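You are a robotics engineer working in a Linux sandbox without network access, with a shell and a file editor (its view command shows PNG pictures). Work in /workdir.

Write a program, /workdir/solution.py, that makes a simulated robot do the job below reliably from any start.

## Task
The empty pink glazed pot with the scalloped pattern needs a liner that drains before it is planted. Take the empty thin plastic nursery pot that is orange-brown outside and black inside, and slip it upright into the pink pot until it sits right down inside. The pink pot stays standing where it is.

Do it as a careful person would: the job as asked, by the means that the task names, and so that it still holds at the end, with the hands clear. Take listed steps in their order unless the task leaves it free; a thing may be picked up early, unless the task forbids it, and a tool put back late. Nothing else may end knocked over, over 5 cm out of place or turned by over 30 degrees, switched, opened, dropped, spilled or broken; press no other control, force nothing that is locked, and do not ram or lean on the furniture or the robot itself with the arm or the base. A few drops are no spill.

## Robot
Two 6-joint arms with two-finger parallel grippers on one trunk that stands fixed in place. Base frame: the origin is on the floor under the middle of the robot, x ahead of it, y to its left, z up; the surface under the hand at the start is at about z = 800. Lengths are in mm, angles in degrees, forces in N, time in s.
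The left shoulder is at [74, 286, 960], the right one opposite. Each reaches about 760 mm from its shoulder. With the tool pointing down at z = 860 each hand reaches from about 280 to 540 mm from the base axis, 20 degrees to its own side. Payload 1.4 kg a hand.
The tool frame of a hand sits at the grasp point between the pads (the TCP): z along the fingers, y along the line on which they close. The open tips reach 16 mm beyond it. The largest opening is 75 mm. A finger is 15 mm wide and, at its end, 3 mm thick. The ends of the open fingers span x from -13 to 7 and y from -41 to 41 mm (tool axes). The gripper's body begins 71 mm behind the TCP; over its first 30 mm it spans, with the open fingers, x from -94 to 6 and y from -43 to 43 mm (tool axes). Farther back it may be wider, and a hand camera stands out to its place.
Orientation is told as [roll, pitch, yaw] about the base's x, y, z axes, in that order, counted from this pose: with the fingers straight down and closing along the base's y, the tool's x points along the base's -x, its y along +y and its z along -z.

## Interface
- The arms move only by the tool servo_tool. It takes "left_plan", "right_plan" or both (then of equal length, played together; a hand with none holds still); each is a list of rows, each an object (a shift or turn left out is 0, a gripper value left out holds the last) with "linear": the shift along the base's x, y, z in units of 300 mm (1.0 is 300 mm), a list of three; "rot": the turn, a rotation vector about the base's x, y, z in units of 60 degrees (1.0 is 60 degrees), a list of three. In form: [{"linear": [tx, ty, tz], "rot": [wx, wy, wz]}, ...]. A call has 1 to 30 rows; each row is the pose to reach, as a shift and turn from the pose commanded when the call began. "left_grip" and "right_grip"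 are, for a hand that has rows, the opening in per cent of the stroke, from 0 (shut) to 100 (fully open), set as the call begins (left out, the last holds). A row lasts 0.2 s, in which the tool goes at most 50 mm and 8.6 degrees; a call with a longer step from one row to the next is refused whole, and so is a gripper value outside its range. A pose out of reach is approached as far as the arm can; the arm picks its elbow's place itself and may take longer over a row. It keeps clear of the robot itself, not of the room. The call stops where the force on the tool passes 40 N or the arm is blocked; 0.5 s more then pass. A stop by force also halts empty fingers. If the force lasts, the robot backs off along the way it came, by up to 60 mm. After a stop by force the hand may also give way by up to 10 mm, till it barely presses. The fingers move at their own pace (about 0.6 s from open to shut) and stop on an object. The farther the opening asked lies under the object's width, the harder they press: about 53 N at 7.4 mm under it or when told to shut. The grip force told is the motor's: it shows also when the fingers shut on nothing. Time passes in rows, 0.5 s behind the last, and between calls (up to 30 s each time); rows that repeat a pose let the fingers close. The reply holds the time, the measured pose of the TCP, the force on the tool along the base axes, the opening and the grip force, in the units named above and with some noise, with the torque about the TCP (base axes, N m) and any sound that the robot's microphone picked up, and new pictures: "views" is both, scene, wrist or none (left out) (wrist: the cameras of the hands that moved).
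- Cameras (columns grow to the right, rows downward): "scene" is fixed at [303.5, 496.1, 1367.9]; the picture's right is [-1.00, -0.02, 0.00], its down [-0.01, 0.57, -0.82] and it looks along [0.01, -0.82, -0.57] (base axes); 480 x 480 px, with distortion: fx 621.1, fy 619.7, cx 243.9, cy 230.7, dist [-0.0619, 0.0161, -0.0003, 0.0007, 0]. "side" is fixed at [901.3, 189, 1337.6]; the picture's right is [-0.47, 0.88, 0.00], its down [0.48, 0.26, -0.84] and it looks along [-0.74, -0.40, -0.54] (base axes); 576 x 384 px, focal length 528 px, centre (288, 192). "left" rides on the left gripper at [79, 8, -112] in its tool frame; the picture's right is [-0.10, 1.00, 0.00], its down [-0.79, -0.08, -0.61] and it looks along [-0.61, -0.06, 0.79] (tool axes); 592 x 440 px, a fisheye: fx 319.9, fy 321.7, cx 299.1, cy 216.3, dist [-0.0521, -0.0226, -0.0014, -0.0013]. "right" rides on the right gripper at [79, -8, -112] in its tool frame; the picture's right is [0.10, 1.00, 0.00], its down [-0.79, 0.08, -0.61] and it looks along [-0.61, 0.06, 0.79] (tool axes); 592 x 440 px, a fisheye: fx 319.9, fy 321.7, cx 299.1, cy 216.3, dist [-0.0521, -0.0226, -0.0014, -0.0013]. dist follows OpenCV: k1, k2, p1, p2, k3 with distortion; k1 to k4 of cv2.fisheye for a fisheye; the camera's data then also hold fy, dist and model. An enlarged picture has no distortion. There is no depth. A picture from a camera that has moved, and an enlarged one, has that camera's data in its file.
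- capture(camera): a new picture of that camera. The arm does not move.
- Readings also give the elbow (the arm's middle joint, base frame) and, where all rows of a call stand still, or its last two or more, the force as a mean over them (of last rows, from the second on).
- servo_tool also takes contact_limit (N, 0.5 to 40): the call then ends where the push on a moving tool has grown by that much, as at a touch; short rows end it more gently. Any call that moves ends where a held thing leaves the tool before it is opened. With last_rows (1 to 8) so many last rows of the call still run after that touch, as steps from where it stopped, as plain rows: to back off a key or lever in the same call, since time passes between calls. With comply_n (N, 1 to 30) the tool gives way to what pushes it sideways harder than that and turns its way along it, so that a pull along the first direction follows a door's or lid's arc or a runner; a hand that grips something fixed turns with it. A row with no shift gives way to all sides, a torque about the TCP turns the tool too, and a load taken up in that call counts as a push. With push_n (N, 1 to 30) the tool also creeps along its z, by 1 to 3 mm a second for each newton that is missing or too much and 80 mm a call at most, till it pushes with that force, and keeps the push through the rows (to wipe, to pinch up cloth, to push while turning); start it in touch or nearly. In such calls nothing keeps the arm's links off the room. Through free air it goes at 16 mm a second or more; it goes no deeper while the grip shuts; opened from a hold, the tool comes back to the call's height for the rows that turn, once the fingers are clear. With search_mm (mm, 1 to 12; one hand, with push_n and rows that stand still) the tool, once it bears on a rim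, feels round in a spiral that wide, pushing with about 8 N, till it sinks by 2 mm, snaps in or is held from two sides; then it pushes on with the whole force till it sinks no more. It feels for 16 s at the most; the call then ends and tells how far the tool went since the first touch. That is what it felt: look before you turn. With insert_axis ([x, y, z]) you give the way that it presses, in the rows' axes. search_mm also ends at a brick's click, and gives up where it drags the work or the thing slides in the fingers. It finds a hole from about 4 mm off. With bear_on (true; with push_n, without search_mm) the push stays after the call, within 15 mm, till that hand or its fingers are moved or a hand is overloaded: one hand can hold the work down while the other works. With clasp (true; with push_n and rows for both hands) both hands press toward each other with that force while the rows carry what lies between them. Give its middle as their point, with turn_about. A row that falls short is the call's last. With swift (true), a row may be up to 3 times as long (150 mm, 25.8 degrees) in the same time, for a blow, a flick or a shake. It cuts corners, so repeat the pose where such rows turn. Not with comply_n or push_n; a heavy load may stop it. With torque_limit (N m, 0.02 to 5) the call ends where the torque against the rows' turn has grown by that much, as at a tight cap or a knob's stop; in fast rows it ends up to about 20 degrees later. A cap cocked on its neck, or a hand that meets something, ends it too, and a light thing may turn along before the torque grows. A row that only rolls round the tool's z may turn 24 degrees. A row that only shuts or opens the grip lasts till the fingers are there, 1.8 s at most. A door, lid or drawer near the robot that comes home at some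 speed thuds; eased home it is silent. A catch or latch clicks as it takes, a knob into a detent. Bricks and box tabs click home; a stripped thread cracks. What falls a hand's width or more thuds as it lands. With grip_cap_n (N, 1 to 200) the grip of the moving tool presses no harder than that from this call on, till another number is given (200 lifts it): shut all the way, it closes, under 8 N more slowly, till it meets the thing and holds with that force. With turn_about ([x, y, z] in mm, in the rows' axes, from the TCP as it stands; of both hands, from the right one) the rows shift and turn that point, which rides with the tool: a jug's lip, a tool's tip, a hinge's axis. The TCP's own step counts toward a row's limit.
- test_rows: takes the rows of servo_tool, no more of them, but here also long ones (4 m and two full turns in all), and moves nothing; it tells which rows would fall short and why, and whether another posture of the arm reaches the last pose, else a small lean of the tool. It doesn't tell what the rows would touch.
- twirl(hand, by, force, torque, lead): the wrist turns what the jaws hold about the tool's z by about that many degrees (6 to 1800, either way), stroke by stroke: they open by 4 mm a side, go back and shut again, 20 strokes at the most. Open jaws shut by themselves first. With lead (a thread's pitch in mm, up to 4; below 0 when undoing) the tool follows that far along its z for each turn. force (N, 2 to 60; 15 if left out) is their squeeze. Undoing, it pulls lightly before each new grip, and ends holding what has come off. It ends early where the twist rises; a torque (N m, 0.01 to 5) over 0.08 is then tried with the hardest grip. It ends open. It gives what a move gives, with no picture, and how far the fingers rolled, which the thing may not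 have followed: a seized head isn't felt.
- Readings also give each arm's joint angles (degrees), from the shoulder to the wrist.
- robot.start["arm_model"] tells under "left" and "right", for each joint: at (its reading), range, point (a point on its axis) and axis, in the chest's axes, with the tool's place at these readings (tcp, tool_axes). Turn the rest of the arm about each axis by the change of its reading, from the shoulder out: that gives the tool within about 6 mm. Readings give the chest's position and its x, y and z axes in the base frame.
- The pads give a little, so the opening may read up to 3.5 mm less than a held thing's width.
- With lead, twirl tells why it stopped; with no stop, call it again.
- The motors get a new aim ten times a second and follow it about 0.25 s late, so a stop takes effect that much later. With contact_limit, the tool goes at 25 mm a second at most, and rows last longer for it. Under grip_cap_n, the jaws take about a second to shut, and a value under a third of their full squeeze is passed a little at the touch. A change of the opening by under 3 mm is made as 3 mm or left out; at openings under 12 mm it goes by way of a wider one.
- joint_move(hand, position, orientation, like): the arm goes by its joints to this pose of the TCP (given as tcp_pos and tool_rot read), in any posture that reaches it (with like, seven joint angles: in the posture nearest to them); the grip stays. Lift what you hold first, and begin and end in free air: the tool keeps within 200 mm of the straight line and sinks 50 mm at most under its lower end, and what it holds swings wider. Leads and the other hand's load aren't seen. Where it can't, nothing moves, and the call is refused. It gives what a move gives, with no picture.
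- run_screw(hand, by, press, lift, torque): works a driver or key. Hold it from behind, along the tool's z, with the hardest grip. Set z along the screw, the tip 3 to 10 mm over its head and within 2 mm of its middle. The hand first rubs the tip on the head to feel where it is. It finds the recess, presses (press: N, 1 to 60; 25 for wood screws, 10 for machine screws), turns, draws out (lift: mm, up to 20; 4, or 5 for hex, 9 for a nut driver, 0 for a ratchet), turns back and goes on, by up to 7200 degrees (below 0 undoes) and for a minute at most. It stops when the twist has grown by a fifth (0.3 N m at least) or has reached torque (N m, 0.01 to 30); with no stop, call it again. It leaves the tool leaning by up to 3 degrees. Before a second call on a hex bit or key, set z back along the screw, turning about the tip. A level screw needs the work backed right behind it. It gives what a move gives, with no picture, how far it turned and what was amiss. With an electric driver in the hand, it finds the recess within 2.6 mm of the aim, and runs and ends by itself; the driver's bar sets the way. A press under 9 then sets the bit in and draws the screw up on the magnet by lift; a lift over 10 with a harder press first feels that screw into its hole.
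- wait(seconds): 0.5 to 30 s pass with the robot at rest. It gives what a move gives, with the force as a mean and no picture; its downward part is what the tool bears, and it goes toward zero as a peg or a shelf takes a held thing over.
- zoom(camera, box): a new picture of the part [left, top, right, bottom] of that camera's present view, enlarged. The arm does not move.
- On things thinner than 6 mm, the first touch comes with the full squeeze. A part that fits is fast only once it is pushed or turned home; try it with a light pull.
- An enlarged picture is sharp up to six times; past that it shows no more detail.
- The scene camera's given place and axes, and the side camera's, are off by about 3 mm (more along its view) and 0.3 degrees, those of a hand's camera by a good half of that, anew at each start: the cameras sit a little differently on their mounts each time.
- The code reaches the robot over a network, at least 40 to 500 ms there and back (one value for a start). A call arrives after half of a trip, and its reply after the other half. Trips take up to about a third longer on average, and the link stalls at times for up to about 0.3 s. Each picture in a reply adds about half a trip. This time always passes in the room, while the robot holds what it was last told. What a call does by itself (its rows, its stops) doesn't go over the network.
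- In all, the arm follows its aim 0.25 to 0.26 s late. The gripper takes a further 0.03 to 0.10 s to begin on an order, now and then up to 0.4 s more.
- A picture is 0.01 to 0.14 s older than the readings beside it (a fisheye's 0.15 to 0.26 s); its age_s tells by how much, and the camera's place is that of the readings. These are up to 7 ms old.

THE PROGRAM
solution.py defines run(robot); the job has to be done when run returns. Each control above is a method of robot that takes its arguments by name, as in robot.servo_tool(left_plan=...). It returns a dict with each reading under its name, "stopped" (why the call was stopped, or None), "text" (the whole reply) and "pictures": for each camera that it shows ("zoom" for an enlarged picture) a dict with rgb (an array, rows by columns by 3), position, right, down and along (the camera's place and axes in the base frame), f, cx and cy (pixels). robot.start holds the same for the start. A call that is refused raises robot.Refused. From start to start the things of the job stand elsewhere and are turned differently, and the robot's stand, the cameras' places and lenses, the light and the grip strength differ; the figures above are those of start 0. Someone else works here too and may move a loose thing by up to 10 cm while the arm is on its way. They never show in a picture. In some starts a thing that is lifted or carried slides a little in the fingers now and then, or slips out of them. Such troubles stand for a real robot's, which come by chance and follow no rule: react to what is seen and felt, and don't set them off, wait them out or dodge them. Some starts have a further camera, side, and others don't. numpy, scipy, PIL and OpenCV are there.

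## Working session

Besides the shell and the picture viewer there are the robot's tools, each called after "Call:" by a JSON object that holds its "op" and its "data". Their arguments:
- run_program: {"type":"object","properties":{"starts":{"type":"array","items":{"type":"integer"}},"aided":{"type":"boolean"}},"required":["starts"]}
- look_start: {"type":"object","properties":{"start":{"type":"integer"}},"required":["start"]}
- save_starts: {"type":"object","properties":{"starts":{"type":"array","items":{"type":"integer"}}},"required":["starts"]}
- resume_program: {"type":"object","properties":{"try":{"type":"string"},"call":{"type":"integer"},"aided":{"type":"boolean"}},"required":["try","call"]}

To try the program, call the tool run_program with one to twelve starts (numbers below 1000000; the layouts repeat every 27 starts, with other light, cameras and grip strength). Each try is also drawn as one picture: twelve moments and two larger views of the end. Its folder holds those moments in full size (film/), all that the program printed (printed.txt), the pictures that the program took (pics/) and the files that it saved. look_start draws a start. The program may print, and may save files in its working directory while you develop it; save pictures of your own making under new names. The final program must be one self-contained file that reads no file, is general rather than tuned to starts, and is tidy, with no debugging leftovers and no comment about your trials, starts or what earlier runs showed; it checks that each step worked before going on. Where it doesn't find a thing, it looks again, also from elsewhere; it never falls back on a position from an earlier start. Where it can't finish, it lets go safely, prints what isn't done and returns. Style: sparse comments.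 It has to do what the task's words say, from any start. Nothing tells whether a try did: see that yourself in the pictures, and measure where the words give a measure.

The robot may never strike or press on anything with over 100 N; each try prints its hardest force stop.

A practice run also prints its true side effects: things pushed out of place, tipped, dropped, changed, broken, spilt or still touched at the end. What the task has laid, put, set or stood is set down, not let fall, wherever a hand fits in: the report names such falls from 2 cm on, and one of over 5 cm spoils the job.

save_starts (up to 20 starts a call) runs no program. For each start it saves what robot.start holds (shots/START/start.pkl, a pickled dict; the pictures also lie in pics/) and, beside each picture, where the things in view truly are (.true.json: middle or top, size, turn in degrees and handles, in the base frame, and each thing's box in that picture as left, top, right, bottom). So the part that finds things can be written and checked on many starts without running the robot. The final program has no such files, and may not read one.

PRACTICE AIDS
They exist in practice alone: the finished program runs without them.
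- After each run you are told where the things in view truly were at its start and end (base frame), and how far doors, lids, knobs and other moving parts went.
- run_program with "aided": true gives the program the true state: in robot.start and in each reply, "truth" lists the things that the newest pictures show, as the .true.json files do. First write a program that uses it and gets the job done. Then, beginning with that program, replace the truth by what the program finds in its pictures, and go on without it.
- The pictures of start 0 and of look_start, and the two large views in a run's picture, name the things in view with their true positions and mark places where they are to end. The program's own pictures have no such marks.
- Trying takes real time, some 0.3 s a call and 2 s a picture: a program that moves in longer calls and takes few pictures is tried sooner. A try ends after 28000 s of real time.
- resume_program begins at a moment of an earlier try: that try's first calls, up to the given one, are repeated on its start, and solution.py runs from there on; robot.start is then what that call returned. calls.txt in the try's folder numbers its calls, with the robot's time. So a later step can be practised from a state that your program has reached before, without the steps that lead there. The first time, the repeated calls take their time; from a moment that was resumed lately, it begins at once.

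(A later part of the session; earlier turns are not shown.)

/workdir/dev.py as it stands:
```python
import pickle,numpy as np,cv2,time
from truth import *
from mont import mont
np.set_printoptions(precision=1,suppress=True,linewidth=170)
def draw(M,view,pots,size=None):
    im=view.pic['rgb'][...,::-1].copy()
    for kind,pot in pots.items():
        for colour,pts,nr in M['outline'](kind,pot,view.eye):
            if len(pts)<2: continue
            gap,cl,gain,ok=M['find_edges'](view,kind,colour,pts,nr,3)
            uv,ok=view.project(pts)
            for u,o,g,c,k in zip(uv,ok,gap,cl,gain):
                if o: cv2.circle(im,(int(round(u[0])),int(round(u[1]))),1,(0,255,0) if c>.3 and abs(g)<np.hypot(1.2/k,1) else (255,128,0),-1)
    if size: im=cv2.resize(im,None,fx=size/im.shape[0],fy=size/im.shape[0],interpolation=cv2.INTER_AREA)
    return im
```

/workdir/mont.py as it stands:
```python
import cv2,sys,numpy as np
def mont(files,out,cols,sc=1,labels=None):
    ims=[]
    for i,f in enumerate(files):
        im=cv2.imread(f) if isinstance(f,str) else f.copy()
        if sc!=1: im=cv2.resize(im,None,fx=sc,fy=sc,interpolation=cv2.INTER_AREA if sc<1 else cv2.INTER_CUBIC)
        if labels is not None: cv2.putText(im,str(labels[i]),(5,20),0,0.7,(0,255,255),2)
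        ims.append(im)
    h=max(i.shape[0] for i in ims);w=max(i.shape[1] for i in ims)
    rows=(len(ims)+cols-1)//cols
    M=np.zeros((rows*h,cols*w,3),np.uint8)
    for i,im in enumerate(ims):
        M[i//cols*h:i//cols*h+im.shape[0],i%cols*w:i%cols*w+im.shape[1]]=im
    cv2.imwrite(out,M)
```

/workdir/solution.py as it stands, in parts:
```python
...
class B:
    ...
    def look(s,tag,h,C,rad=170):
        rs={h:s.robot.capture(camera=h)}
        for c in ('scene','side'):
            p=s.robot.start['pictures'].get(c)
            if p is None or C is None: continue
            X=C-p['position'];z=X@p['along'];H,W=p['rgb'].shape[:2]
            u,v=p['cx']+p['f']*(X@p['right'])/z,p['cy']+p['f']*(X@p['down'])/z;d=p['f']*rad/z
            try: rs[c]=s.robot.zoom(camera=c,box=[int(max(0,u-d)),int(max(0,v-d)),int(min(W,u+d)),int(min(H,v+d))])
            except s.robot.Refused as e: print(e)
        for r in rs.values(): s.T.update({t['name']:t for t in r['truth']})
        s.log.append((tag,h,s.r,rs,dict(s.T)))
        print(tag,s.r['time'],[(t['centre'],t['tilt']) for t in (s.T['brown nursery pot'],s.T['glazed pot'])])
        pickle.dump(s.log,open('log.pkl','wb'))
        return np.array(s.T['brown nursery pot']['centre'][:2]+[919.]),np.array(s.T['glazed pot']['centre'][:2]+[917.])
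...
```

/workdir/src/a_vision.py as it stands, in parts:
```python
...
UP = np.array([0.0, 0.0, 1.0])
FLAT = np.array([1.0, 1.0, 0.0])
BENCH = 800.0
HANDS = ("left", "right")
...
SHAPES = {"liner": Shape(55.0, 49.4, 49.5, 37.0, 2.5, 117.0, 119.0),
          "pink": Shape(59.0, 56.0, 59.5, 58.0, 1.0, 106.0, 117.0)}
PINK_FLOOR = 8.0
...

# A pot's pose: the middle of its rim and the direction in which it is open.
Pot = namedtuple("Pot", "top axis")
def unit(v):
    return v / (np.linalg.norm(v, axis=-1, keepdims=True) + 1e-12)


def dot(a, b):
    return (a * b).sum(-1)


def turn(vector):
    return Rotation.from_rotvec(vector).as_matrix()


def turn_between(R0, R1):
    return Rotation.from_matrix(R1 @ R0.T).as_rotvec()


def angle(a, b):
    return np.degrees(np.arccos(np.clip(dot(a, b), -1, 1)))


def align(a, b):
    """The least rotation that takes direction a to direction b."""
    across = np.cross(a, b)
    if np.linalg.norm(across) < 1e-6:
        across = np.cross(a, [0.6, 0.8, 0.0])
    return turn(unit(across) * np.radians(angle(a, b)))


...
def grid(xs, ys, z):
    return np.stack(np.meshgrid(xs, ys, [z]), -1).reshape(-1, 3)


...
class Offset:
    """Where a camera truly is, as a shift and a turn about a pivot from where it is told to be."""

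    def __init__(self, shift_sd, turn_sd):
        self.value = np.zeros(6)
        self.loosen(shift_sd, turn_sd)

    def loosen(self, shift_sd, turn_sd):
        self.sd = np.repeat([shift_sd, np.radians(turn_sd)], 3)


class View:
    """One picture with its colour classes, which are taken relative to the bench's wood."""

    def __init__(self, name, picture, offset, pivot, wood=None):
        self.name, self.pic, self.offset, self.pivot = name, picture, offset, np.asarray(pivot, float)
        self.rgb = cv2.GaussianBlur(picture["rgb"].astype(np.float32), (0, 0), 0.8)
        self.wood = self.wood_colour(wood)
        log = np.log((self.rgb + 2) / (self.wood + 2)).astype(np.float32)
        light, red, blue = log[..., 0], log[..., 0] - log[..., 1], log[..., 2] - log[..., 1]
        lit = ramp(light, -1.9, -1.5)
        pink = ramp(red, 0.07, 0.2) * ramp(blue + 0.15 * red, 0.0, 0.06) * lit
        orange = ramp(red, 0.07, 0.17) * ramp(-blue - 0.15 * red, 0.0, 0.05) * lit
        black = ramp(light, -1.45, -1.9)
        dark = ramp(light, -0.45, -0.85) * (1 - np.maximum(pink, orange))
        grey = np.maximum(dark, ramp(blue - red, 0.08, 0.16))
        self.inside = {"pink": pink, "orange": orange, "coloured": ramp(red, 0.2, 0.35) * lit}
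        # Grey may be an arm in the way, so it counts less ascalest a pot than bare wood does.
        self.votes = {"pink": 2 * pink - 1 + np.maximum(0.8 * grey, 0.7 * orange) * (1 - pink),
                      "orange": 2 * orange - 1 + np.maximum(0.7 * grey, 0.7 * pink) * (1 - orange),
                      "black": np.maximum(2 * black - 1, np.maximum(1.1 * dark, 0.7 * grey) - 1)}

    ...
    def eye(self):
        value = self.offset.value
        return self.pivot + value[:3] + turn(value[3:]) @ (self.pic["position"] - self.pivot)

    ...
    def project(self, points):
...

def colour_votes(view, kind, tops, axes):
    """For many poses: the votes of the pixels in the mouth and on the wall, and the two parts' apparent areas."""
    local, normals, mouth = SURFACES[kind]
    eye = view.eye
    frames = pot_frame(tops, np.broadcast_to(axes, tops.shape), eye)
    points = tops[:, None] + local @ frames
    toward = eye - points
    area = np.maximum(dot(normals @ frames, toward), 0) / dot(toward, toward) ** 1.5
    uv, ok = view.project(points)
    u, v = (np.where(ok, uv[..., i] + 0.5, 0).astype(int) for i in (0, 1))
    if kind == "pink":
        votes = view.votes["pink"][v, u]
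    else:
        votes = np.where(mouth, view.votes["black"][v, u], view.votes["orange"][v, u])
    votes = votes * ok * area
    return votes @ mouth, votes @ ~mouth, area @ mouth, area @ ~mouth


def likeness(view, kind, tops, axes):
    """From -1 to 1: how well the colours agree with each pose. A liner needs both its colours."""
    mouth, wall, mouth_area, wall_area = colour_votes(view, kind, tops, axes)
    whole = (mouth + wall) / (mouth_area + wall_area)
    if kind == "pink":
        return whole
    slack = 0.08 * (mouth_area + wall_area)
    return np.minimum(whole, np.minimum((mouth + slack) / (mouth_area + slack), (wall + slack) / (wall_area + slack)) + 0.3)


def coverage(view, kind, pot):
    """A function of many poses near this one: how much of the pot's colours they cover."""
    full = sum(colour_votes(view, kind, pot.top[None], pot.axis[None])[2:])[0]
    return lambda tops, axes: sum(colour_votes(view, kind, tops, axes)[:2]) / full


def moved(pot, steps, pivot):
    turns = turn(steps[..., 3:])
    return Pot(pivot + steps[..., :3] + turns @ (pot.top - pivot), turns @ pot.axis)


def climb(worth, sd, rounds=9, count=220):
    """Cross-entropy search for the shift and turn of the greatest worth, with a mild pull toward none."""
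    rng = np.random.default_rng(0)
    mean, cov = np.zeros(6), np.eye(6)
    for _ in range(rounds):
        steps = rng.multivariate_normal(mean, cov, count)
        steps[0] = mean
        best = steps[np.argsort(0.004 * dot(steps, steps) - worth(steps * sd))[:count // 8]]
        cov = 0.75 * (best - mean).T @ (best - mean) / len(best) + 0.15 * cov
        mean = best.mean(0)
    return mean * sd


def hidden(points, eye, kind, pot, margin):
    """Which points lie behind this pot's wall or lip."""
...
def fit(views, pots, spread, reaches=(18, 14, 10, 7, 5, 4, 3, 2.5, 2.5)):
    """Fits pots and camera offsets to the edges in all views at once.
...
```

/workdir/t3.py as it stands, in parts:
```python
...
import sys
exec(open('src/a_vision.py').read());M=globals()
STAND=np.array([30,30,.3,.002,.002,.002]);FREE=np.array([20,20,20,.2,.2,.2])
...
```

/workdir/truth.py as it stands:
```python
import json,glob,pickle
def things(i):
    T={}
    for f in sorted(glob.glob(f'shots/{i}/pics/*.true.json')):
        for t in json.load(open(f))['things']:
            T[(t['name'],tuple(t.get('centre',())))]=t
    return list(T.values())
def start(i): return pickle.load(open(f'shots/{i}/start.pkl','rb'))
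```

```bash
cd /workdir; python3 - <<'E'
s=open('src/a_vision.py').read()
s=s.replace('''    def __init__(self, shift_sd, turn_sd):
        self.value = np.zeros(6)
        self.loosen(shift_sd, turn_sd)

    def loosen(self, shift_sd, turn_sd):
        self.sd = np.repeat([shift_sd, np.radians(turn_sd)], 3)
''','''    def __init__(self, shift_sd, turn_sd):
        self.value = np.zeros(6)
        self.sd = np.repeat([shift_sd, np.radians(turn_sd)], 3)

    def loosen(self, distance, degrees):
        """A hand's error changes with its posture."""
        change = distance + 4 * degrees
        self.sd = np.minimum(self.sd + change * np.repeat([0.025, 0.00015], 3), np.repeat([10, 0.06], 3))

    def confirm(self):
        self.sd = np.minimum(self.sd, np.repeat([1.0, 0.004], 3))

    @property
    def rough(self):
        return self.sd[3] > 0.04
''')
s=s.replace('''def colour_votes(view, kind, tops, axes):
    """For many poses: the votes of the pixels in the mouth and on the wall, and the two parts' apparent areas."""''','''def colour_votes(view, kind, tops, axes, pots):
    """For many poses: the votes of the pixels in the mouth and on the wall, and the two parts' apparent areas."""''')
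s=s.replace('''    uv, ok = view.project(points)
    u, v = (np.where''','''    if kind == "liner" and "pink" in pots:
        area *= ~hidden(points.reshape(-1, 3), eye, "pink", pots["pink"], 0.0).reshape(area.shape)
    uv, ok = view.project(points)
    u, v = (np.where''')
s=s.replace('area @ mouth, area @ ~mouth','area @ mouth + 1e-6, area @ ~mouth + 1e-6')
s=s.replace('def likeness(view, kind, tops, axes):','def likeness(view, kind, tops, axes, pots):').replace('= colour_votes(view, kind, tops, axes)\n','= colour_votes(view, kind, tops, axes, pots)\n')
a=s.index('def coverage');b=s.index('def moved')
s=s[:a]+'''def coverage(view, kind, tops, axes, pots):
    """How much of the pot's colours each pose covers, as a share of a pot at its last known place."""
    full = 11000 / np.sum((view.eye - pots[kind].top + 40 * pots[kind].axis) ** 2)
    return sum(colour_votes(view, kind, tops, axes, pots)[:2]) / full


'''+s[b:]
s=s.replace('''    """Cross-entropy search for the shift''','''    """Cross-entropy search for the shift''').replace('rounds=9, count=220','rounds=8, count=160')
s+='''

def resting_poses(kind, pink):
    """The ways in which a pot may be at rest, each with many poses to try."""
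    xs, ys = np.arange(220, 740, 10), np.arange(-460, 520, 10)
    height = SHAPES[kind].height
    upright = grid(xs, ys, BENCH + height)
    ways = [("stands", upright, np.tile(UP, (len(upright), 1)))]
    if kind == "liner":
        ways.append(("stands", upright - height * UP, np.tile(-UP, (len(upright), 1))))
        s = SHAPES[kind]
        rise = np.arctan2(s.lip - s.foot, s.foot_depth - s.lip_depth)
        heading = np.radians(np.arange(0, 360, 15))
        axes = np.c_[np.cos(heading) * np.cos(rise), np.sin(heading) * np.cos(rise), 0 * heading + np.sin(rise)]
        middles = grid(xs[::2], ys[::2], BENCH + s.lip * np.cos(rise) - height / 2 * np.sin(rise))
        ways.append(("lies", (middles[:, None] + axes * height / 2).reshape(-1, 3), np.tile(axes, (len(middles), 1))))
        rng = np.random.default_rng(0)
        tilts = rng.uniform(0, 1, (3000, 1)) ** 2
        axes = turn(unit(rng.normal(size=(3000, 3)) * FLAT) * tilts * np.radians(100)) @ UP
        middles = pink.top + rng.uniform(-1, 1, (3000, 3)) * (5 + 35 * tilts ** 0.5) + (100 * tilts ** 0.4 - 55) * UP
        ways.append(("free", middles + axes * height / 2, axes))
    return ways


def search(views, kind, pots):
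    """The best pose of a pot anywhere on the bench, as (score, way of resting, pose)."""
    best = (-np.inf, None, None)
    for way, tops, axes in resting_poses(kind, pots.get("pink")):
        hits = np.zeros(len(tops), bool)
        for view in views:
            uv, ok = view.project(tops if way == "free" else tops - axes * 55)
            u, v = (np.where(ok, uv[:, i], 0).astype(int) for i in (0, 1))
            hits |= ok & (view.blobs[kind][v, u] > 0.3)
        if not hits.any():
            continue
        tops, axes = tops[hits], axes[hits]

        def worth(tops, axes):
            return sum(likeness(view, kind, tops, axes, pots) for view in views)

        scores = np.concatenate([worth(tops[i:i + 1000], axes[i:i + 1000]) for i in range(0, len(tops), 1000)])
        pot = Pot(tops[scores.argmax()], axes[scores.argmax()])
        middle = pot.top - 55 * pot.axis
        pot = moved(pot, climb(lambda steps: worth(*moved(pot, steps, middle)), FREEDOM[way]), middle)
        score = worth(pot.top[None], pot.axis)[0]
        if score > best[0]:
            best = score, way, pot
    return best
'''
s=s.replace('''        # Grey may be''','''        self.blobs = {"pink": cv2.blur(pink, (5, 5)), "liner": cv2.blur(np.maximum(orange, black), (5, 5))}
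        # Grey may be''')
s=s.replace('''# A pot's pose:''','''# How far a pot may be from its last pose (shift and turn along the base's axes) for each way of resting.
FREEDOM = {"stands": np.array([12, 12, 0.3, 0.002, 0.002, 0.002]),
           "lies": np.array([12, 12, 2, 0.03, 0.03, 0.2]),
           "free": np.array([9, 9, 9, 0.17, 0.17, 0.17])}

# A pot's pose:''')
open('src/a_vision.py','w').write(s)
E
cat > src/b_arm.py <<'E'


# ---------------------------------------------------------------- reaching

DOWN = np.diag([-1.0, 1.0, -1.0])
UPPER_ARM, FOREARM, STROKE = 264.0, 252.2, 75.0
TIP = np.array([7.0, 0.0, 16.0])
# Balls that cover the hand, in the tool's frame: x, y, z, radius.
HAND = np.array([[79, 0, -112, 24], [-44, 0, -110, 42], [-44, 0, -170, 45], [-70, 0, -230, 55]]
                + [[x, y, -78, 12] for x in (-4, -44, -84) for y in (-50, 0, 50)], float)
FINGERS = np.array([[x, y * side, z, r] for side in (-1, 1)
                    for x, y, z, r in ((0, 21, 12, 5), (-8, 26, -15, 10), (-25, 32, -42, 16))], float)


def about(axis, radians):
    return turn(np.multiply.outer(radians, axis))


def posture(base, p, R):
    """The arm's heading and the wrist's lean, swing and roll; and where the wrist is from the shoulder."""
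    x, z = R[..., 0], R[..., 2]
    w = p - 44 * x - 166.3 * z - base
    out = unit(w * FLAT)
    side = np.cross(UP, out)
    lean = np.arctan2(dot(z, out), -z[..., 2])
    link = np.sin(lean)[..., None] * out - np.cos(lean)[..., None] * UP
    x0 = np.cross(side, link)
    angles = [np.arctan2(w[..., 1], w[..., 0]), lean, np.arcsin(np.clip(dot(z, side), -1, 1)),
              np.arctan2(dot(np.cross(x0, x), z), dot(x0, x))]
    wrist = w - 74 * link
    return np.stack(angles, -1), dot(wrist, out) - 20, wrist[..., 2]


def orientation(angles):
    heading, lean, swing, roll = np.moveaxis(angles, -1, 0)
    return about(UP, heading) @ about([0, -1, 0], lean) @ about([1, 0, 0], swing) @ DOWN @ about(UP, roll)


def reach_margin(base, p, R):
    """Roughly the degrees left to the nearest joint limit; below zero out of reach."""
    angles, out, up = posture(base, p, R)
    heading, lean, swing, roll = np.degrees(np.moveaxis(angles, -1, 0))
    span = np.hypot(out, up)
    d = np.clip(span, 50, UPPER_ARM + FOREARM)
    lift = np.arccos(np.clip((UPPER_ARM ** 2 + d * d - FOREARM ** 2) / (2 * UPPER_ARM * d), -1, 1))
    bend = np.arccos(np.clip((UPPER_ARM ** 2 + FOREARM ** 2 - d * d) / (2 * UPPER_ARM * FOREARM), -1, 1))
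    shoulder, elbow = 90 - np.degrees(np.arctan2(up, out) + lift), 193.8 - np.degrees(bend)
    pitch = 180 - lean - shoulder - elbow
    return np.min([(UPPER_ARM + FOREARM - 4 - span) / 2, 88 - np.abs(pitch), 118 - np.abs(roll), 75 - np.abs(swing),
                   170 - elbow, 100 - np.abs(heading), (out - 100) / 3], axis=0)


def gap_to_pot(points, kind, pot):
    s = SHAPES[kind]
    h = dot(points - pot.top, pot.axis)
    r = np.linalg.norm(points - pot.top - h[..., None] * pot.axis, axis=-1) - s.lip
    h = np.maximum(h, -s.height - h)
    return np.hypot(np.maximum(r, 0), np.maximum(h, 0)) + np.minimum(np.maximum(r, h), 0)


def clearance(p, R, balls, pots):
    """The least gap between these balls of the hand and the bench or these pots."""
    points = p[..., None, :] + balls[:, :3] @ np.swapaxes(R, -1, -2)
    gaps = [points[..., 2] - BENCH] + [gap_to_pot(points, kind, pot) for kind, pot in pots.items()]
    return (np.min(gaps, axis=0) - balls[:, 3]).min(-1)


def rim_pinch(side, lean, depth):
    """The liner's pose in the tool's frame for a pinch of its rim, the fingers lying along its sloping wall."""
    lean = np.radians(lean)
    R = about([1, 0, 0], np.radians(-5.5 * side)) @ about([0, -1, 0], lean) @ DOWN
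    corner = np.array([(depth * np.tan(lean) - 16 * np.cos(lean)) / 2, side * (51.5 - 0.1 * depth), -depth])
    return Pot(R.T @ (R @ TIP - corner), R.T @ UP)


def tool_poses(held, top, axis):
    """All round the liner's axis: the tool poses at which the liner, held so, has this pose."""
    R = about(axis, np.radians(np.arange(0, 360, 4))) @ align(held.axis, axis)
    return top - R @ held.top, R


def carried(held, p, R):
    return Pot(p + R @ held.top, R @ held.axis)


class Stuck(Exception):
    """The job can't go on."""


class Upset(Exception):
    """Something isn't as it was planned; look and plan anew."""


class Arm:
    """One arm. Poses are true ones: what its camera has shown of the readings' error is allowed for."""

    def __init__(self, robot, name):
        self.robot, self.name = robot, name
        self.offset = Offset(10, 3.4)
        points = robot.start["arm_model"][name]["point"]
        self.base = np.add(robot.start["chest position"], [points[0][0], points[0][1], points[1][2]])
        self.note(robot.start)
        self.command = self.read
        self.moves = 0

    def note(self, reply):
        R = Rotation.from_euler("xyz", reply[self.name + "_tool_rot"], degrees=True).as_matrix() @ DOWN
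        self.read = np.array(reply[self.name + "_tcp_pos"], float), R
        self.width = reply[self.name + "_width"]

    @property
    def pose(self):
        return self.read[0] + self.offset.value[:3], turn(self.offset.value[3:]) @ self.read[1]

    def as_read(self, p, R):
        return p - self.offset.value[:3], turn(self.offset.value[3:]).T @ R

    def margin(self, p, R):
        return reach_margin(self.base, *self.as_read(p, R))

    def path(self, start, end, share):
        """Straight for the grasp point; the orientation goes by the wrist's joints, to keep within their range."""
        a, b = posture(self.base, *start)[0], posture(self.base, *end)[0]
        return start[0] + np.outer(share, end[0] - start[0]), orientation(a + np.outer(share, b - a))

    def play(self, ps, Rs, **options):
        for i in range(0, len(ps), 26):
            (p0, R0), before = self.command, self.read
            rows = [{"linear": ((p - p0) / 300).tolist(), "rot": (np.degrees(turn_between(R0, R)) / 60).tolist()}
                    for p, R in zip(ps[i:i + 26], Rs[i:i + 26])]
            reply = self.robot.servo_tool(**{self.name + "_plan": rows}, **options)
            self.note(reply)
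            self.moves += 1
            self.offset.loosen(np.linalg.norm(self.read[0] - before[0]),
                               np.degrees(np.linalg.norm(turn_between(before[1], self.read[1]))))
            self.command = ps[i:i + 26][-1], Rs[i:i + 26][-1]
            if reply["stopped"] or np.linalg.norm(self.command[0] - self.read[0]) > 18:
                self.command = self.read
            if reply["stopped"]:
                raise Upset(f"the {self.name} arm was stopped")

    def steer(self, p, R, speed, **options):
        """Moves the commanded pose, easing in and out."""
        ps, Rs = self.path(self.command, (p, R), np.linspace(0, 1, 21))
        swept = 20 * np.degrees(np.linalg.norm(turn_between_all(Rs), axis=1)).max()
        count = int(np.ceil(1.6 * max(np.linalg.norm(p - self.command[0]) / (0.2 * speed), swept / 7, 0.5)))
        share = (1 - np.cos(np.pi * np.r_[np.arange(1, count + 1) / count, 1])) / 2
        self.play(*self.path(self.command, (p, R), share), **options)

    def go(self, p, R, speed=160, within=None, opening=None):
        """Goes to a true pose; with within (mm), it then creeps till the readings are that near."""
        p, R = self.as_read(p, R)
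        options = {} if opening is None else {self.name + "_grip": 100 * opening / STROKE}
        if within is None or np.linalg.norm(p - self.read[0]) > 20:
            lag = 0 if within is None else 7 * unit(p - self.read[0])
            self.steer(p - lag, R, speed, **options)
        for _ in range(0 if within is None else 7):
            error, twist = p - self.read[0], turn_between(self.read[1], R)
            if np.linalg.norm(error) < within and np.linalg.norm(twist) < 0.03:
                break
            self.steer(self.command[0] + 0.85 * error, turn(0.7 * twist) @ self.command[1], 40)

    def grip(self, opening):
        p, R = self.command
        self.play([p] * 5, [R] * 5, **{self.name + "_grip": 100 * opening / STROKE})


def turn_between_all(Rs):
    return Rotation.from_matrix(Rs[1:] @ np.swapaxes(Rs[:-1], 1, 2)).as_rotvec()
E
cat > src/c_job.py <<'E'


# ---------------------------------------------------------------- the job

PINCH_DEPTH = 17.0
OPENING = 38.0
CARRY_HEIGHT = 30.0
CROSS_HEIGHT = 18.0
LINER_HEIGHT = SHAPES["liner"].height


class Eyes:
    """Keeps track of both pots with every camera there is."""

    def __init__(self, robot, arms):
        self.robot, self.arms = robot, arms
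        self.offsets = {name: arms[name].offset if name in arms else Offset(3, 0.3) for name in robot.start["pictures"]}
        self.wood, self.whole, self.pots, self.seen = {}, {}, {}, {}
        self.way = "stands"

    def view(self, name, picture):
        pivot = self.arms[name].read[0] if name in self.arms else picture["position"]
        view = View(name, picture, self.offsets[name], pivot, self.wood.get(name))
        self.wood.setdefault(name, view.wood)
        return view

    def moves(self, name):
        return self.arms[name].moves if name in self.arms else 0

    def whole_view(self, name, picture=None):
        view = self.view(name, picture or self.robot.capture(camera=name)["pictures"][name])
        self.whole[name] = view, self.moves(name)
        return view

    def close_view(self, name):
        """The part of the picture round both pots, enlarged, where the camera has stayed in place."""
        view, moves = self.whole[name]
        if moves == self.moves(name) and not view.offset.rough:
            ends = np.array([pot.top - pot.axis * d for pot in self.pots.values() for d in (0, 110)])
            uv, ok = view.project((ends[:, None] + 85 * np.r_[np.eye(3), -np.eye(3)]).reshape(-1, 3))
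            size = np.array(view.rgb.shape[1::-1])
            low, high = np.clip(uv.min(0), 0, size).astype(int), np.clip(uv.max(0), 0, size).astype(int)
            if ok.any() and (high - low).min() > 40 and ((high - low) < 0.85 * size).all():
                reply = self.robot.zoom(camera=name, box=[*low.tolist(), *high.tolist()])
                return self.view(name, reply["pictures"]["zoom"])
        return self.whole_view(name)

    def likeness(self, view, kind, pot=None):
        pot = pot or self.pots[kind]
        return likeness(view, kind, pot.top[None], pot.axis, self.pots)[0]

    def follow(self, views, kind, freedom, pivot):
        """Moves a pot to where its colours are, if they show plainly."""
        start = self.pots[kind]
        step = climb(lambda steps: sum(coverage(view, kind, *moved(start, steps, pivot), self.pots) for view in views), freedom)
        pot = moved(start, step, pivot)
        if max(self.likeness(view, kind, pot) for view in views) > 0.35:
            self.pots[kind] = pot

    def aim(self, view, kinds):
        """Sets a rough camera offset by the colours of pots that are known."""
        step = climb(lambda steps: sum(coverage(view, kind, *moved(self.pots[kind], steps, view.pivot), self.pots)
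                                       for kind in kinds), view.offset.sd, rounds=10, count=240)
        if max(self.likeness(view, kind, moved(self.pots[kind], step, view.pivot)) for kind in kinds) > 0.4:
            view.offset.value = view.offset.value - step
            return True
        return False

    def measure(self, views):
        """Fits the edges. A pot that too few of them bear out counts as unseen, and is left out of the fit."""
        values = [view.offset.value for view in views]
        kinds, self.seen = list(self.pots), {}
        while kinds:
            spread = {kind: 2 * FREEDOM[self.way if kind == "liner" else "stands"] for kind in kinds}
            pots, support = fit(views, {kind: self.pots[kind] for kind in kinds}, spread)
            seen = {kind: [view.name for view in views if support[kind, view.name] >= ENOUGH_EDGES[kind]
                           and self.likeness(view, kind, pots[kind]) > (0.25 if kind == "liner" else 0.0)] for kind in kinds}
            if all(seen.values()):
                self.pots.update(pots)
                self.seen = seen
                break
            kinds = [kind for kind in kinds if seen[kind]]
            for view, value in zip(views, values):
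                view.offset.value = value
        for view, value in zip(views, values):
            if any(view.name in names for names in self.seen.values()):
                view.offset.confirm()
            else:
                view.offset.value = value
        return self.seen

    def survey(self, pictures=None):
        """Searches the whole bench for both pots."""
        views = [self.whole_view(name, pictures and pictures[name]) for name in self.offsets]
        sure = [view for view in views if not view.offset.rough]
        self.pots = {}
        for group in [sure] + [[view] for view in views if view.offset.rough]:
            pot = search(group, "pink", {})[2]
            if pot and max(self.likeness(view, "pink", pot) for view in group) > 0.55:
                self.pots["pink"] = pot
                break
        else:
            return False
        aimed = [view for view in views if view not in sure and self.aim(view, ["pink"])]
        for group in (sure, sure + aimed, *([view] for view in views)):
            _, way, pot = search(group, "liner", self.pots)
            if pot and max(self.likeness(view, "liner", pot) for view in group) > 0.45:
                self.way, self.pots["liner"] = way, pot
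                if len(self.measure(sure + [view for view in aimed if self.aim(view, self.pots)])) == 2:
                    return True
                del self.pots["liner"]
        return False

    def look(self, holder=None, names=None):
        """Follows both pots from where they were; holder is the arm that has the liner. Tells which were seen."""
        views = [self.close_view(name) for name in names or self.offsets]
        sure = [view for view in views if not view.offset.rough]
        if holder:
            self.follow([view for view in views if view.name == holder.name], "liner", FREEDOM["free"], holder.pose[0])
        elif sure:
            self.follow(sure, "liner", FREEDOM[self.way], self.pots["liner"].top)
        if sure:
            self.follow(sure, "pink", FREEDOM["stands"], self.pots["pink"].top)
        return self.measure([view for view in views if view in sure or holder and view.name == holder.name
                             or self.aim(view, self.pots)])


ENOUGH_EDGES = {"liner": 45, "pink": 22}


class Job:
    def __init__(self, robot):
        self.robot = robot
        self.arms = {name: Arm(robot, name) for name in HANDS}
        self.eyes = Eyes(robot, self.arms)
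        self.arm = None
        self.held = None

    @property
    def liner(self):
        return self.eyes.pots["liner"]

    @property
    def pink(self):
        return self.eyes.pots["pink"]

    def do(self):
        if not self.eyes.survey(self.robot.start["pictures"]):
            self.find_pots()
        for _ in range(8):
            try:
                if self.is_seated():
                    return
                self.pick_up()
                if self.can_insert(self.arm, self.held):
                    self.insert()
                else:
                    self.stand_near_pink()
            except Upset as upset:
                print("Looking again:", upset)
                if self.held:
                    self.set_down()
            self.withdraw()
            self.find_pots()
        if not self.is_seated():
            raise Stuck("the nursery pot doesn't sit down in the pink pot")

    def is_seated(self):
        off = self.liner.top - self.pink.top * FLAT - (BENCH + PINK_FLOOR + LINER_HEIGHT) * UP
        return np.linalg.norm(off[:2]) < 12 and abs(off[2]) < 6 and angle(self.liner.axis, UP) < 7

    # Looking about

    def go_to_lookout(self, arm, variant=0):
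        """Takes a hand out of the way, to where its camera overlooks the work."""
        side = np.sign(arm.base[1])
        x, y, z = [(330, 470, 1040), (420, 430, 1060), (300, 330, 1060)][variant]
        p = np.array([x, side * y, z])
        ys = [pot.top[1] * side for pot in self.eyes.pots.values()]
        if variant == 0 and ys:
            p[1] = side * np.clip(max(ys) + 300, 430, 560)
        toward = np.array([450, side * -20, 0]) - p
        heading, lean = np.meshgrid(np.arctan2(toward[1], toward[0]) + np.radians(np.arange(-40, 41, 5)),
                                    np.radians(np.arange(25, 55, 5)))
        heading, lean = heading.ravel(), lean.ravel()
        Rs = about(UP, heading) @ about([0, -1, 0], lean) @ DOWN
        cost = np.abs(heading - heading.mean()) + np.abs(lean - 0.7) + np.maximum(10 - arm.margin(p, Rs), 0)
        if np.linalg.norm(arm.pose[0] - p) > 25:
            arm.go(p, Rs[cost.argmin()], speed=220, opening=STROKE)

    def find_pots(self):
        if len(self.eyes.pots) == 2 and self.eyes.way == "free" and len(self.eyes.look()) == 2 and self.is_seated():
            return
        if self.eyes.survey():
            return
        for variant in range(3):
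            for arm in self.arms.values():
                self.go_to_lookout(arm, variant)
            if self.eyes.survey():
                return
        raise Stuck("the pink pot can't be found" if "pink" not in self.eyes.pots else "the nursery pot can't be found")

    # Planning

    def best_pose(self, arm, held, point, depth, tilts=(0,), need=3):
        """The tool pose that brings the point of the liner's axis at this depth below its rim to point.

        The liner is upright or, where reach calls for it, leans toward the arm. Gives (cost, p, R).
        """
        best = (np.inf, None, None)
        for tilt in np.radians(tilts):
            axis = np.cos(tilt) * UP - np.sin(tilt) * unit((point - arm.base) * FLAT)
            ps, Rs = tool_poses(held, point + axis * depth + 37 * np.sin(tilt) * UP * (depth == LINER_HEIGHT), axis)
            margin, room = arm.margin(ps, Rs), clearance(ps, Rs, HAND, {"pink": self.pink})
            roll = np.degrees(posture(arm.base, ps, Rs)[0][:, 3])
            cost = np.maximum(11 - margin, 0) + 0.3 * np.maximum(15 - room, 0) + 0.001 * roll ** 2 + 25 * tilt
            cost[(margin < need) | (room < 3)] = np.inf
            if cost.min() < best[0]:
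                best = cost.min(), ps[cost.argmin()], Rs[cost.argmin()]
        return best

    def insertion_cost(self, arm, held, need=3):
        over = self.best_pose(arm, held, self.pink.top + CROSS_HEIGHT * UP, LINER_HEIGHT, (0, 7, 14), need)
        down = self.best_pose(arm, held, self.pink.top + 30 * UP, 0, need=need)
        return over[0] + down[0]

    def can_insert(self, arm, held):
        return np.isfinite(self.insertion_cost(arm, held, need=1))

    def spot_near_pink(self, arm, held):
        """The best place to stand the liner on the way to the pink pot, as (cost, place)."""
        best = (np.inf, None)
        for x in (390, 430, 470):
            for y in self.pink.top[1] + np.array([-260, -220, -180, 180, 220]):
                place = np.array([x, y, BENCH])
                cost = (self.best_pose(arm, held, place + CARRY_HEIGHT * UP, LINER_HEIGHT)[0]
                        + 0.01 * np.linalg.norm((place - self.liner.top) * FLAT) + 0.06 * abs(y - 40))
                if cost < best[0]:
                    best = cost, place
        return best

    def approach_way(self, R):
        return unit(self.liner.axis - 0.6 * R[..., 2])

    def choose_pinch(self):
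        """The arm, the liner's pose in its hand and the tool's orientation for the easiest pinch of the rim."""
        best = (np.inf,)
        for arm in self.arms.values():
            for side in (-1, 1):
                for lean in range(0, 61, 5):
                    held = rim_pinch(side, lean, PINCH_DEPTH)
                    ps, Rs = tool_poses(held, *self.liner)
                    back = ps + 60 * self.approach_way(Rs)
                    margin = np.min([arm.margin(p, Rs) for p in (ps, back, ps + CARRY_HEIGHT * UP)], axis=0)
                    room = np.min([clearance(p, Rs, np.r_[HAND, FINGERS], {"pink": self.pink}) for p in (ps, back)], axis=0)
                    roll = np.degrees(posture(arm.base, ps, Rs)[0][:, 3])
                    cost = np.maximum(12 - margin, 0) + 0.3 * np.maximum(25 - room, 0) + 0.001 * roll ** 2
                    cost += 0.1 * abs(lean - 30) + 0.8 * max(lean - 42, 0) + 2 * (self.arm not in (None, arm))
                    cost[(margin < 3) | (room < 2)] = np.inf
                    if cost.min() < best[0]:
                        onward = self.insertion_cost(arm, held, need=6)
                        if not np.isfinite(onward):
                            onward = 40 + self.spot_near_pink(arm, held)[0]
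                        if cost.min() + onward < best[0]:
                            best = cost.min() + onward, arm, held, Rs[cost.argmin()]
        if not np.isfinite(best[0]):
            raise Stuck("neither hand can reach the nursery pot's rim")
        return best[1:]

    # Picking up

    def pick_up(self):
        arm, held, R = self.choose_pinch()
        self.arm = arm
        self.go_to_lookout(self.arms[HANDS[1 - HANDS.index(arm.name)]])

        def pinch_pose():
            Q = align(R @ held.axis, self.liner.axis) @ R
            return self.liner.top - Q @ held.top, Q

        p, Q = pinch_pose()
        self.travel(p + 70 * self.approach_way(Q), Q)
        self.check_liner_stays(40)
        for height, within, names in ((PINCH_DEPTH + 12, 4, None), (0, 2, [arm.name])):
            for _ in range(3):
                p, Q = pinch_pose()
                arm.go(p + height * self.liner.axis, Q, speed=80, within=within)
                self.check_liner_stays(15, names)
                if np.linalg.norm(pinch_pose()[0] + height * self.liner.axis - arm.pose[0]) < within + 2:
                    break
            else:
                raise Upset("the fingers didn't get to the rim")
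        arm.grip(0)
        self.held, self.eyes.way = held, "free"
        self.check_hold([arm.name])
        p, Q = arm.pose
        arm.go(p + CARRY_HEIGHT * UP, Q, speed=80)
        self.check_hold()

    def travel(self, p, R):
        """Brings the empty hand to a pose, above the pots on the way."""
        arm = self.arm
        start = arm.pose
        ps, Rs = arm.path(start, (p, R), np.linspace(0, 1, 15))
        if clearance(ps, Rs, np.r_[HAND, FINGERS], self.eyes.pots).min() < 25 or min(p[2], start[0][2]) < 950:
            height = max(980, self.liner.top[2] + 50)
            for q, Q in (start, (p, R)):
                if q[2] < height:
                    arm.go(q * FLAT + height * UP, Q, opening=OPENING)
        arm.go(p, R, opening=OPENING)

    def check_liner_stays(self, allowed, names=None):
        before = self.liner
        seen = self.eyes.look(names=names)
        if self.arm.name not in seen.get("liner", ()):
            raise Upset("the hand's camera doesn't show the nursery pot where it was")
        if np.linalg.norm(self.liner.top - before.top) > allowed or angle(self.liner.axis, before.axis) > allowed:
            raise Upset("the nursery pot has moved")

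    def check_hold(self, names=None):
        """Measures how the liner sits in the fingers now; tells whether the pink pot was seen too."""
        arm = self.arm
        self.eyes.pots["liner"] = carried(self.held, *arm.pose)
        for _ in range(2):
            seen = self.eyes.look(arm, names) if arm.width > 2.5 else {}
            if "liner" in seen:
                p, R = arm.pose
                held = Pot(R.T @ (self.liner.top - p), R.T @ self.liner.axis)
                if gap_to_pot(TIP, "liner", held) < 3:
                    self.held = held
                    return "pink" in seen
            arm.play([arm.command[0]], [arm.command[1]])
            names = None
        if arm.width <= 2.5:
            self.held = None
            raise Upset("the nursery pot isn't in the fingers")
        raise Upset("the nursery pot doesn't show between the fingers")

    # Carrying and putting down

    def carry(self, point, depth=LINER_HEIGHT, tilts=(0,), speed=120, within=None):
        _, p, R = self.best_pose(self.arm, self.held, point, depth, tilts, need=0)
        if p is None:
            raise Upset("the arm doesn't reach with this hold")
        self.arm.go(p, R, speed, within)

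    def foot(self):
        return self.liner.top - LINER_HEIGHT * self.liner.axis

    def check_pink(self, pink_seen):
        """Makes sure of the pink pot; tells whether it was found far from its last place."""
        if pink_seen:
            return False
        for variant in range(3):
            if variant:
                self.go_to_lookout(self.arms[HANDS[1 - HANDS.index(self.arm.name)]], variant)
            views = [self.eyes.whole_view(name) for name in self.eyes.offsets]
            pot = search([view for view in views if not view.offset.rough], "pink", {})[2]
            before = self.pink
            self.eyes.pots["pink"] = pot or before
            if self.check_hold():
                return True
            self.eyes.pots["pink"] = before
        raise Upset("the pink pot is out of sight")

    def insert(self):
        self.check_pink("pink" in self.eyes.seen)
        rim = self.pink.top[2]
        away = (self.foot() - self.pink.top) * FLAT
        distance = np.linalg.norm(away)
        if distance > 170:
            self.carry(self.pink.top * FLAT + unit(away) * 150 + (BENCH + CARRY_HEIGHT) * UP, tilts=(0, 7, 14))
            self.check_pink(self.check_hold())
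        self.carry(self.foot() * FLAT + (rim + CROSS_HEIGHT + 6) * UP, tilts=(0, 7, 14, 21))
        self.check_pink(self.check_hold())

        # Each stage: how deep the foot is in the pink pot, the leans allowed and the error allowed.
        for sunk, tilts, allowed in ((-CROSS_HEIGHT, (0, 7, 14), 6), (30, (0, 5, 10), 5), (75, (0, 3), 4)):
            for _ in range(5):
                depth = LINER_HEIGHT - max(sunk, 0) / 2
                self.carry(self.pink.top - (sunk if sunk < 0 else sunk / 2) * UP, depth, tilts, 100 if sunk < 0 else 60, 3)
                self.check_pink(self.check_hold())
                off = self.liner.top - depth * self.liner.axis - self.pink.top
                if np.linalg.norm(off[:2]) < allowed and angle(self.liner.axis, UP) < max(tilts) + 4:
                    break
            else:
                raise Upset("the nursery pot doesn't line up with the pink pot")
        self.lower_and_release(self.pink.top * FLAT + (BENCH + PINK_FLOOR) * UP, rim + 1.5)

    def room_below(self, floor, lowest_tip):
        """How far the liner can sink till its foot is on the floor or a fingertip is at its lowest."""
        p, R = self.arm.pose
        tips = p + (TIP + np.outer([-1, 1], [0, self.arm.width / 2 + 2, 0])) @ R.T
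        return min(self.foot()[2] - 37 * np.linalg.norm(self.liner.axis[:2]) - floor, tips[:, 2].min() - lowest_tip)

    def lower_and_release(self, place, lowest_tip):
        for _ in range(4):
            room = self.room_below(place[2], lowest_tip)
            if room < 2.5:
                break
            self.carry(place * FLAT + (self.foot()[2] - room) * UP, speed=40, within=1.5)
            self.check_hold()
        else:
            if self.room_below(place[2], lowest_tip) > 8:
                raise Upset("the nursery pot doesn't go down")
        self.arm.grip(28)
        self.held = None
        self.eyes.pots["liner"] = Pot(self.foot() * FLAT + (place[2] + LINER_HEIGHT) * UP, UP)

    def stand_near_pink(self):
        cost, place = self.spot_near_pink(self.arm, self.held)
        if place is None:
            raise Upset("there is no place in reach to stand the nursery pot")
        self.carry(place + CARRY_HEIGHT * UP)
        self.check_hold()
        self.lower_and_release(place, BENCH)

    def set_down(self):
        """Lets go of the liner with as little fall as may be."""
        arm = self.arm
        p, R = arm.pose
        arm.grip(28)
        self.held = None

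    def withdraw(self):
        if self.arm:
            p, R = self.arm.pose
            if self.arm.width < 20:
                self.arm.grip(28)
            way = self.liner.axis if self.liner.axis[2] > 0.7 else unit(UP - R[:, 2])
            for step in (45 * way, 45 * way - 50 * R[:, 2]):
                if self.arm.margin(p + step, R) > 0:
                    self.arm.go(p + step, R, speed=100)


def run(robot):
    job = Job(robot)
    try:
        job.do()
        print("Done: the nursery pot sits in the pink pot.")
    except Stuck as stuck:
        print("Not done:", stuck)
E
cat > src/z_dev.py <<'E'


import pickle as _pk, time as _tm
np.set_printoptions(precision=1, suppress=True, linewidth=200)
_LOG = open("dev.txt", "w"); _REC = []; _T = {}; _NOW = [0]
def _p(*a): print(*a, file=_LOG, flush=True)
class _Robot:
    def __init__(s, r): s.r = r; s.start = r.start; s.Refused = r.Refused; s.n = 0; s.take(r.start)
    def take(s, x):
        _T.update({t["name"]: t for t in x.get("truth") or []})
        if "time" in x: _NOW[0] = x["time"]
    def __getattr__(s, k):
        def f(**a):
            x = getattr(s.r, k)(**a); s.n += 1; s.take(x)
            if k == "servo_tool":
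                h = "left" if "left_plan" in a else "right"
                extra = [l for l in x["text"].split("\n") if not l.startswith(("left_", "right_", "time", "chest"))]
                _p("     #%d %s n%d" % (s.n, h[0], len(a[h + "_plan"])), x[h + "_tcp_pos"], "F", x[h + "_ft_force"], "w", x[h + "_width"], x[h + "_gripper_force"], extra or "")
            return x
        return f
_measure = Eyes.measure
def _m(self, views):
    import sys
    pre = dict(self.pots); preoff = [(v.offset.value.copy(), v.offset.sd.copy()) for v in views]
    r = _measure(self, views)
    f = sys._getframe(1); st = []
    while f and len(st) < 4: st.append(f.f_code.co_name); f = f.f_back
    msg = "%5.1f %s %s seen %s" % (_NOW[0], "<".join(st[1:3]), self.way, {k: "".join(n[:2] for n in v) for k, v in r.items()})
    if len(self.pots) == 2:
        L, P = self.pots["liner"], self.pots["pink"]; mid = L.top - 59.5 * L.axis
        msg += " L %s t%.0f P %s" % (mid, angle(L.axis, UP), P.top[:2])
        if "brown nursery pot" in _T and "glazed pot" in _T:
            a, b = _T["brown nursery pot"], _T["glazed pot"]
            msg += " | true %s t%d %s e %s" % (a["centre"], a["tilt"], b["centre"][:2], mid - P.top * FLAT - (np.array(a["centre"]) - np.array(b["centre"]) * FLAT))
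    _p(msg)
    _REC.append(dict(msg=msg, pre=pre, preoff=preoff, way=self.way, pots=dict(self.pots), views=[(v.name, v.pic, v.offset.value.copy(), v.pivot, v.wood) for v in views]))
    return r
Eyes.measure = _m
_ch = Job.check_hold
def _c(self, names=None):
    r = _ch(self, names); h = self.held
    _p("        held depth %.1f axis %s E %s" % ((h.top - TIP) @ h.axis, h.axis * 57.3, self.arm.offset.value * [1, 1, 1, 57.3, 57.3, 57.3]))
    return r
Job.check_hold = _c
_cp = Job.choose_pinch
def _c2(self):
    a, h, R = _cp(self); _p("PINCH", a.name, "lean %.0f" % np.degrees(np.arctan2(-h.axis[0], -h.axis[2])), "side", np.sign(-h.top[1]), np.degrees(posture(a.base, self.liner.top - R @ h.top, R)[0])); return a, h, R
Job.choose_pinch = _c2
_run = run
def run(robot):
    try: _run(_Robot(robot))
    finally:
        _p("cpu", _tm.process_time())
        for r in _REC:
            for k in ("pre", "pots"): r[k] = {a: tuple(b) for a, b in r[k].items()}
        _pk.dump(_REC, open("rec.pkl", "wb"))
E
cat > build.sh <<'E'
#!/bin/bash
cd /workdir; cat src/a_vision.py src/b_arm.py src/c_job.py > clean.py
if [ "$1" = clean ]; then cp clean.py solution.py; else cat clean.py $2 src/z_dev.py > solution.py; fi
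python3 -c "import ast;ast.parse(open('solution.py').read())"
E
chmod +x build.sh; ./build.sh
cat > t4.py <<'E'
from dev import *
from clean import *
import sys
class R: pass
for i in map(int,sys.argv[1:]):
    r=R();r.start=start(i);T={t['name']:t for t in things(i)}
    j=Job(r);t0=time.time();ok=j.eyes.survey(r.start['pictures']);t1=time.time()
    a,h,Q=j.choose_pinch()
    print(i,ok,j.eyes.way,j.liner.top[:2]-T['brown nursery pot']['centre'][:2],j.pink.top[:2]-T['glazed pot']['centre'][:2],{k:''.join(n[:2] for n in v) for k,v in j.eyes.seen.items()},'%.1f %.1f'%(t1-t0,time.time()-t1),a.name,"lean %.0f" % np.degrees(np.arctan2(-h.axis[0], -h.axis[2])),np.sign(-h.top[1]),'%.0f'%j.insertion_cost(a,h),j.arms['left'].offset.value*[1,1,1,57,57,57])
E
python3 t4.py $(seq 0 26)
```

```text
Traceback (most recent call last):
  File "/workdir/t4.py", line 7, in <module>
    j=Job(r);t0=time.time();ok=j.eyes.survey(r.start['pictures']);t1=time.time()
                               ~~~~~~~~~~~~~^^^^^^^^^^^^^^^^^^^^^
  File "/workdir/clean.py", line 699, in survey
    if len(self.measure(sure + [view for view in aimed if self.aim(view, self.pots)])) == 2:
           ~~~~~~~~~~~~^^^^^^^^^^^^^^^^^^^^^^^^^^^^^^^^^^^^^^^^^^^^^^^^^^^^^^^^^^^^^^
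  File "/workdir/clean.py", line 666, in measure
    seen = {kind: [view.name for view in views if support[kind, view.name] >= ENOUGH_EDGES[kind]
                                                  ^^^^^^^^^^^^^^^^^^^^^^^^^^^^^^^^^^^^^^^^^^^^^^
TypeError: '>=' not supported between instances of 'tuple' and 'int'
```

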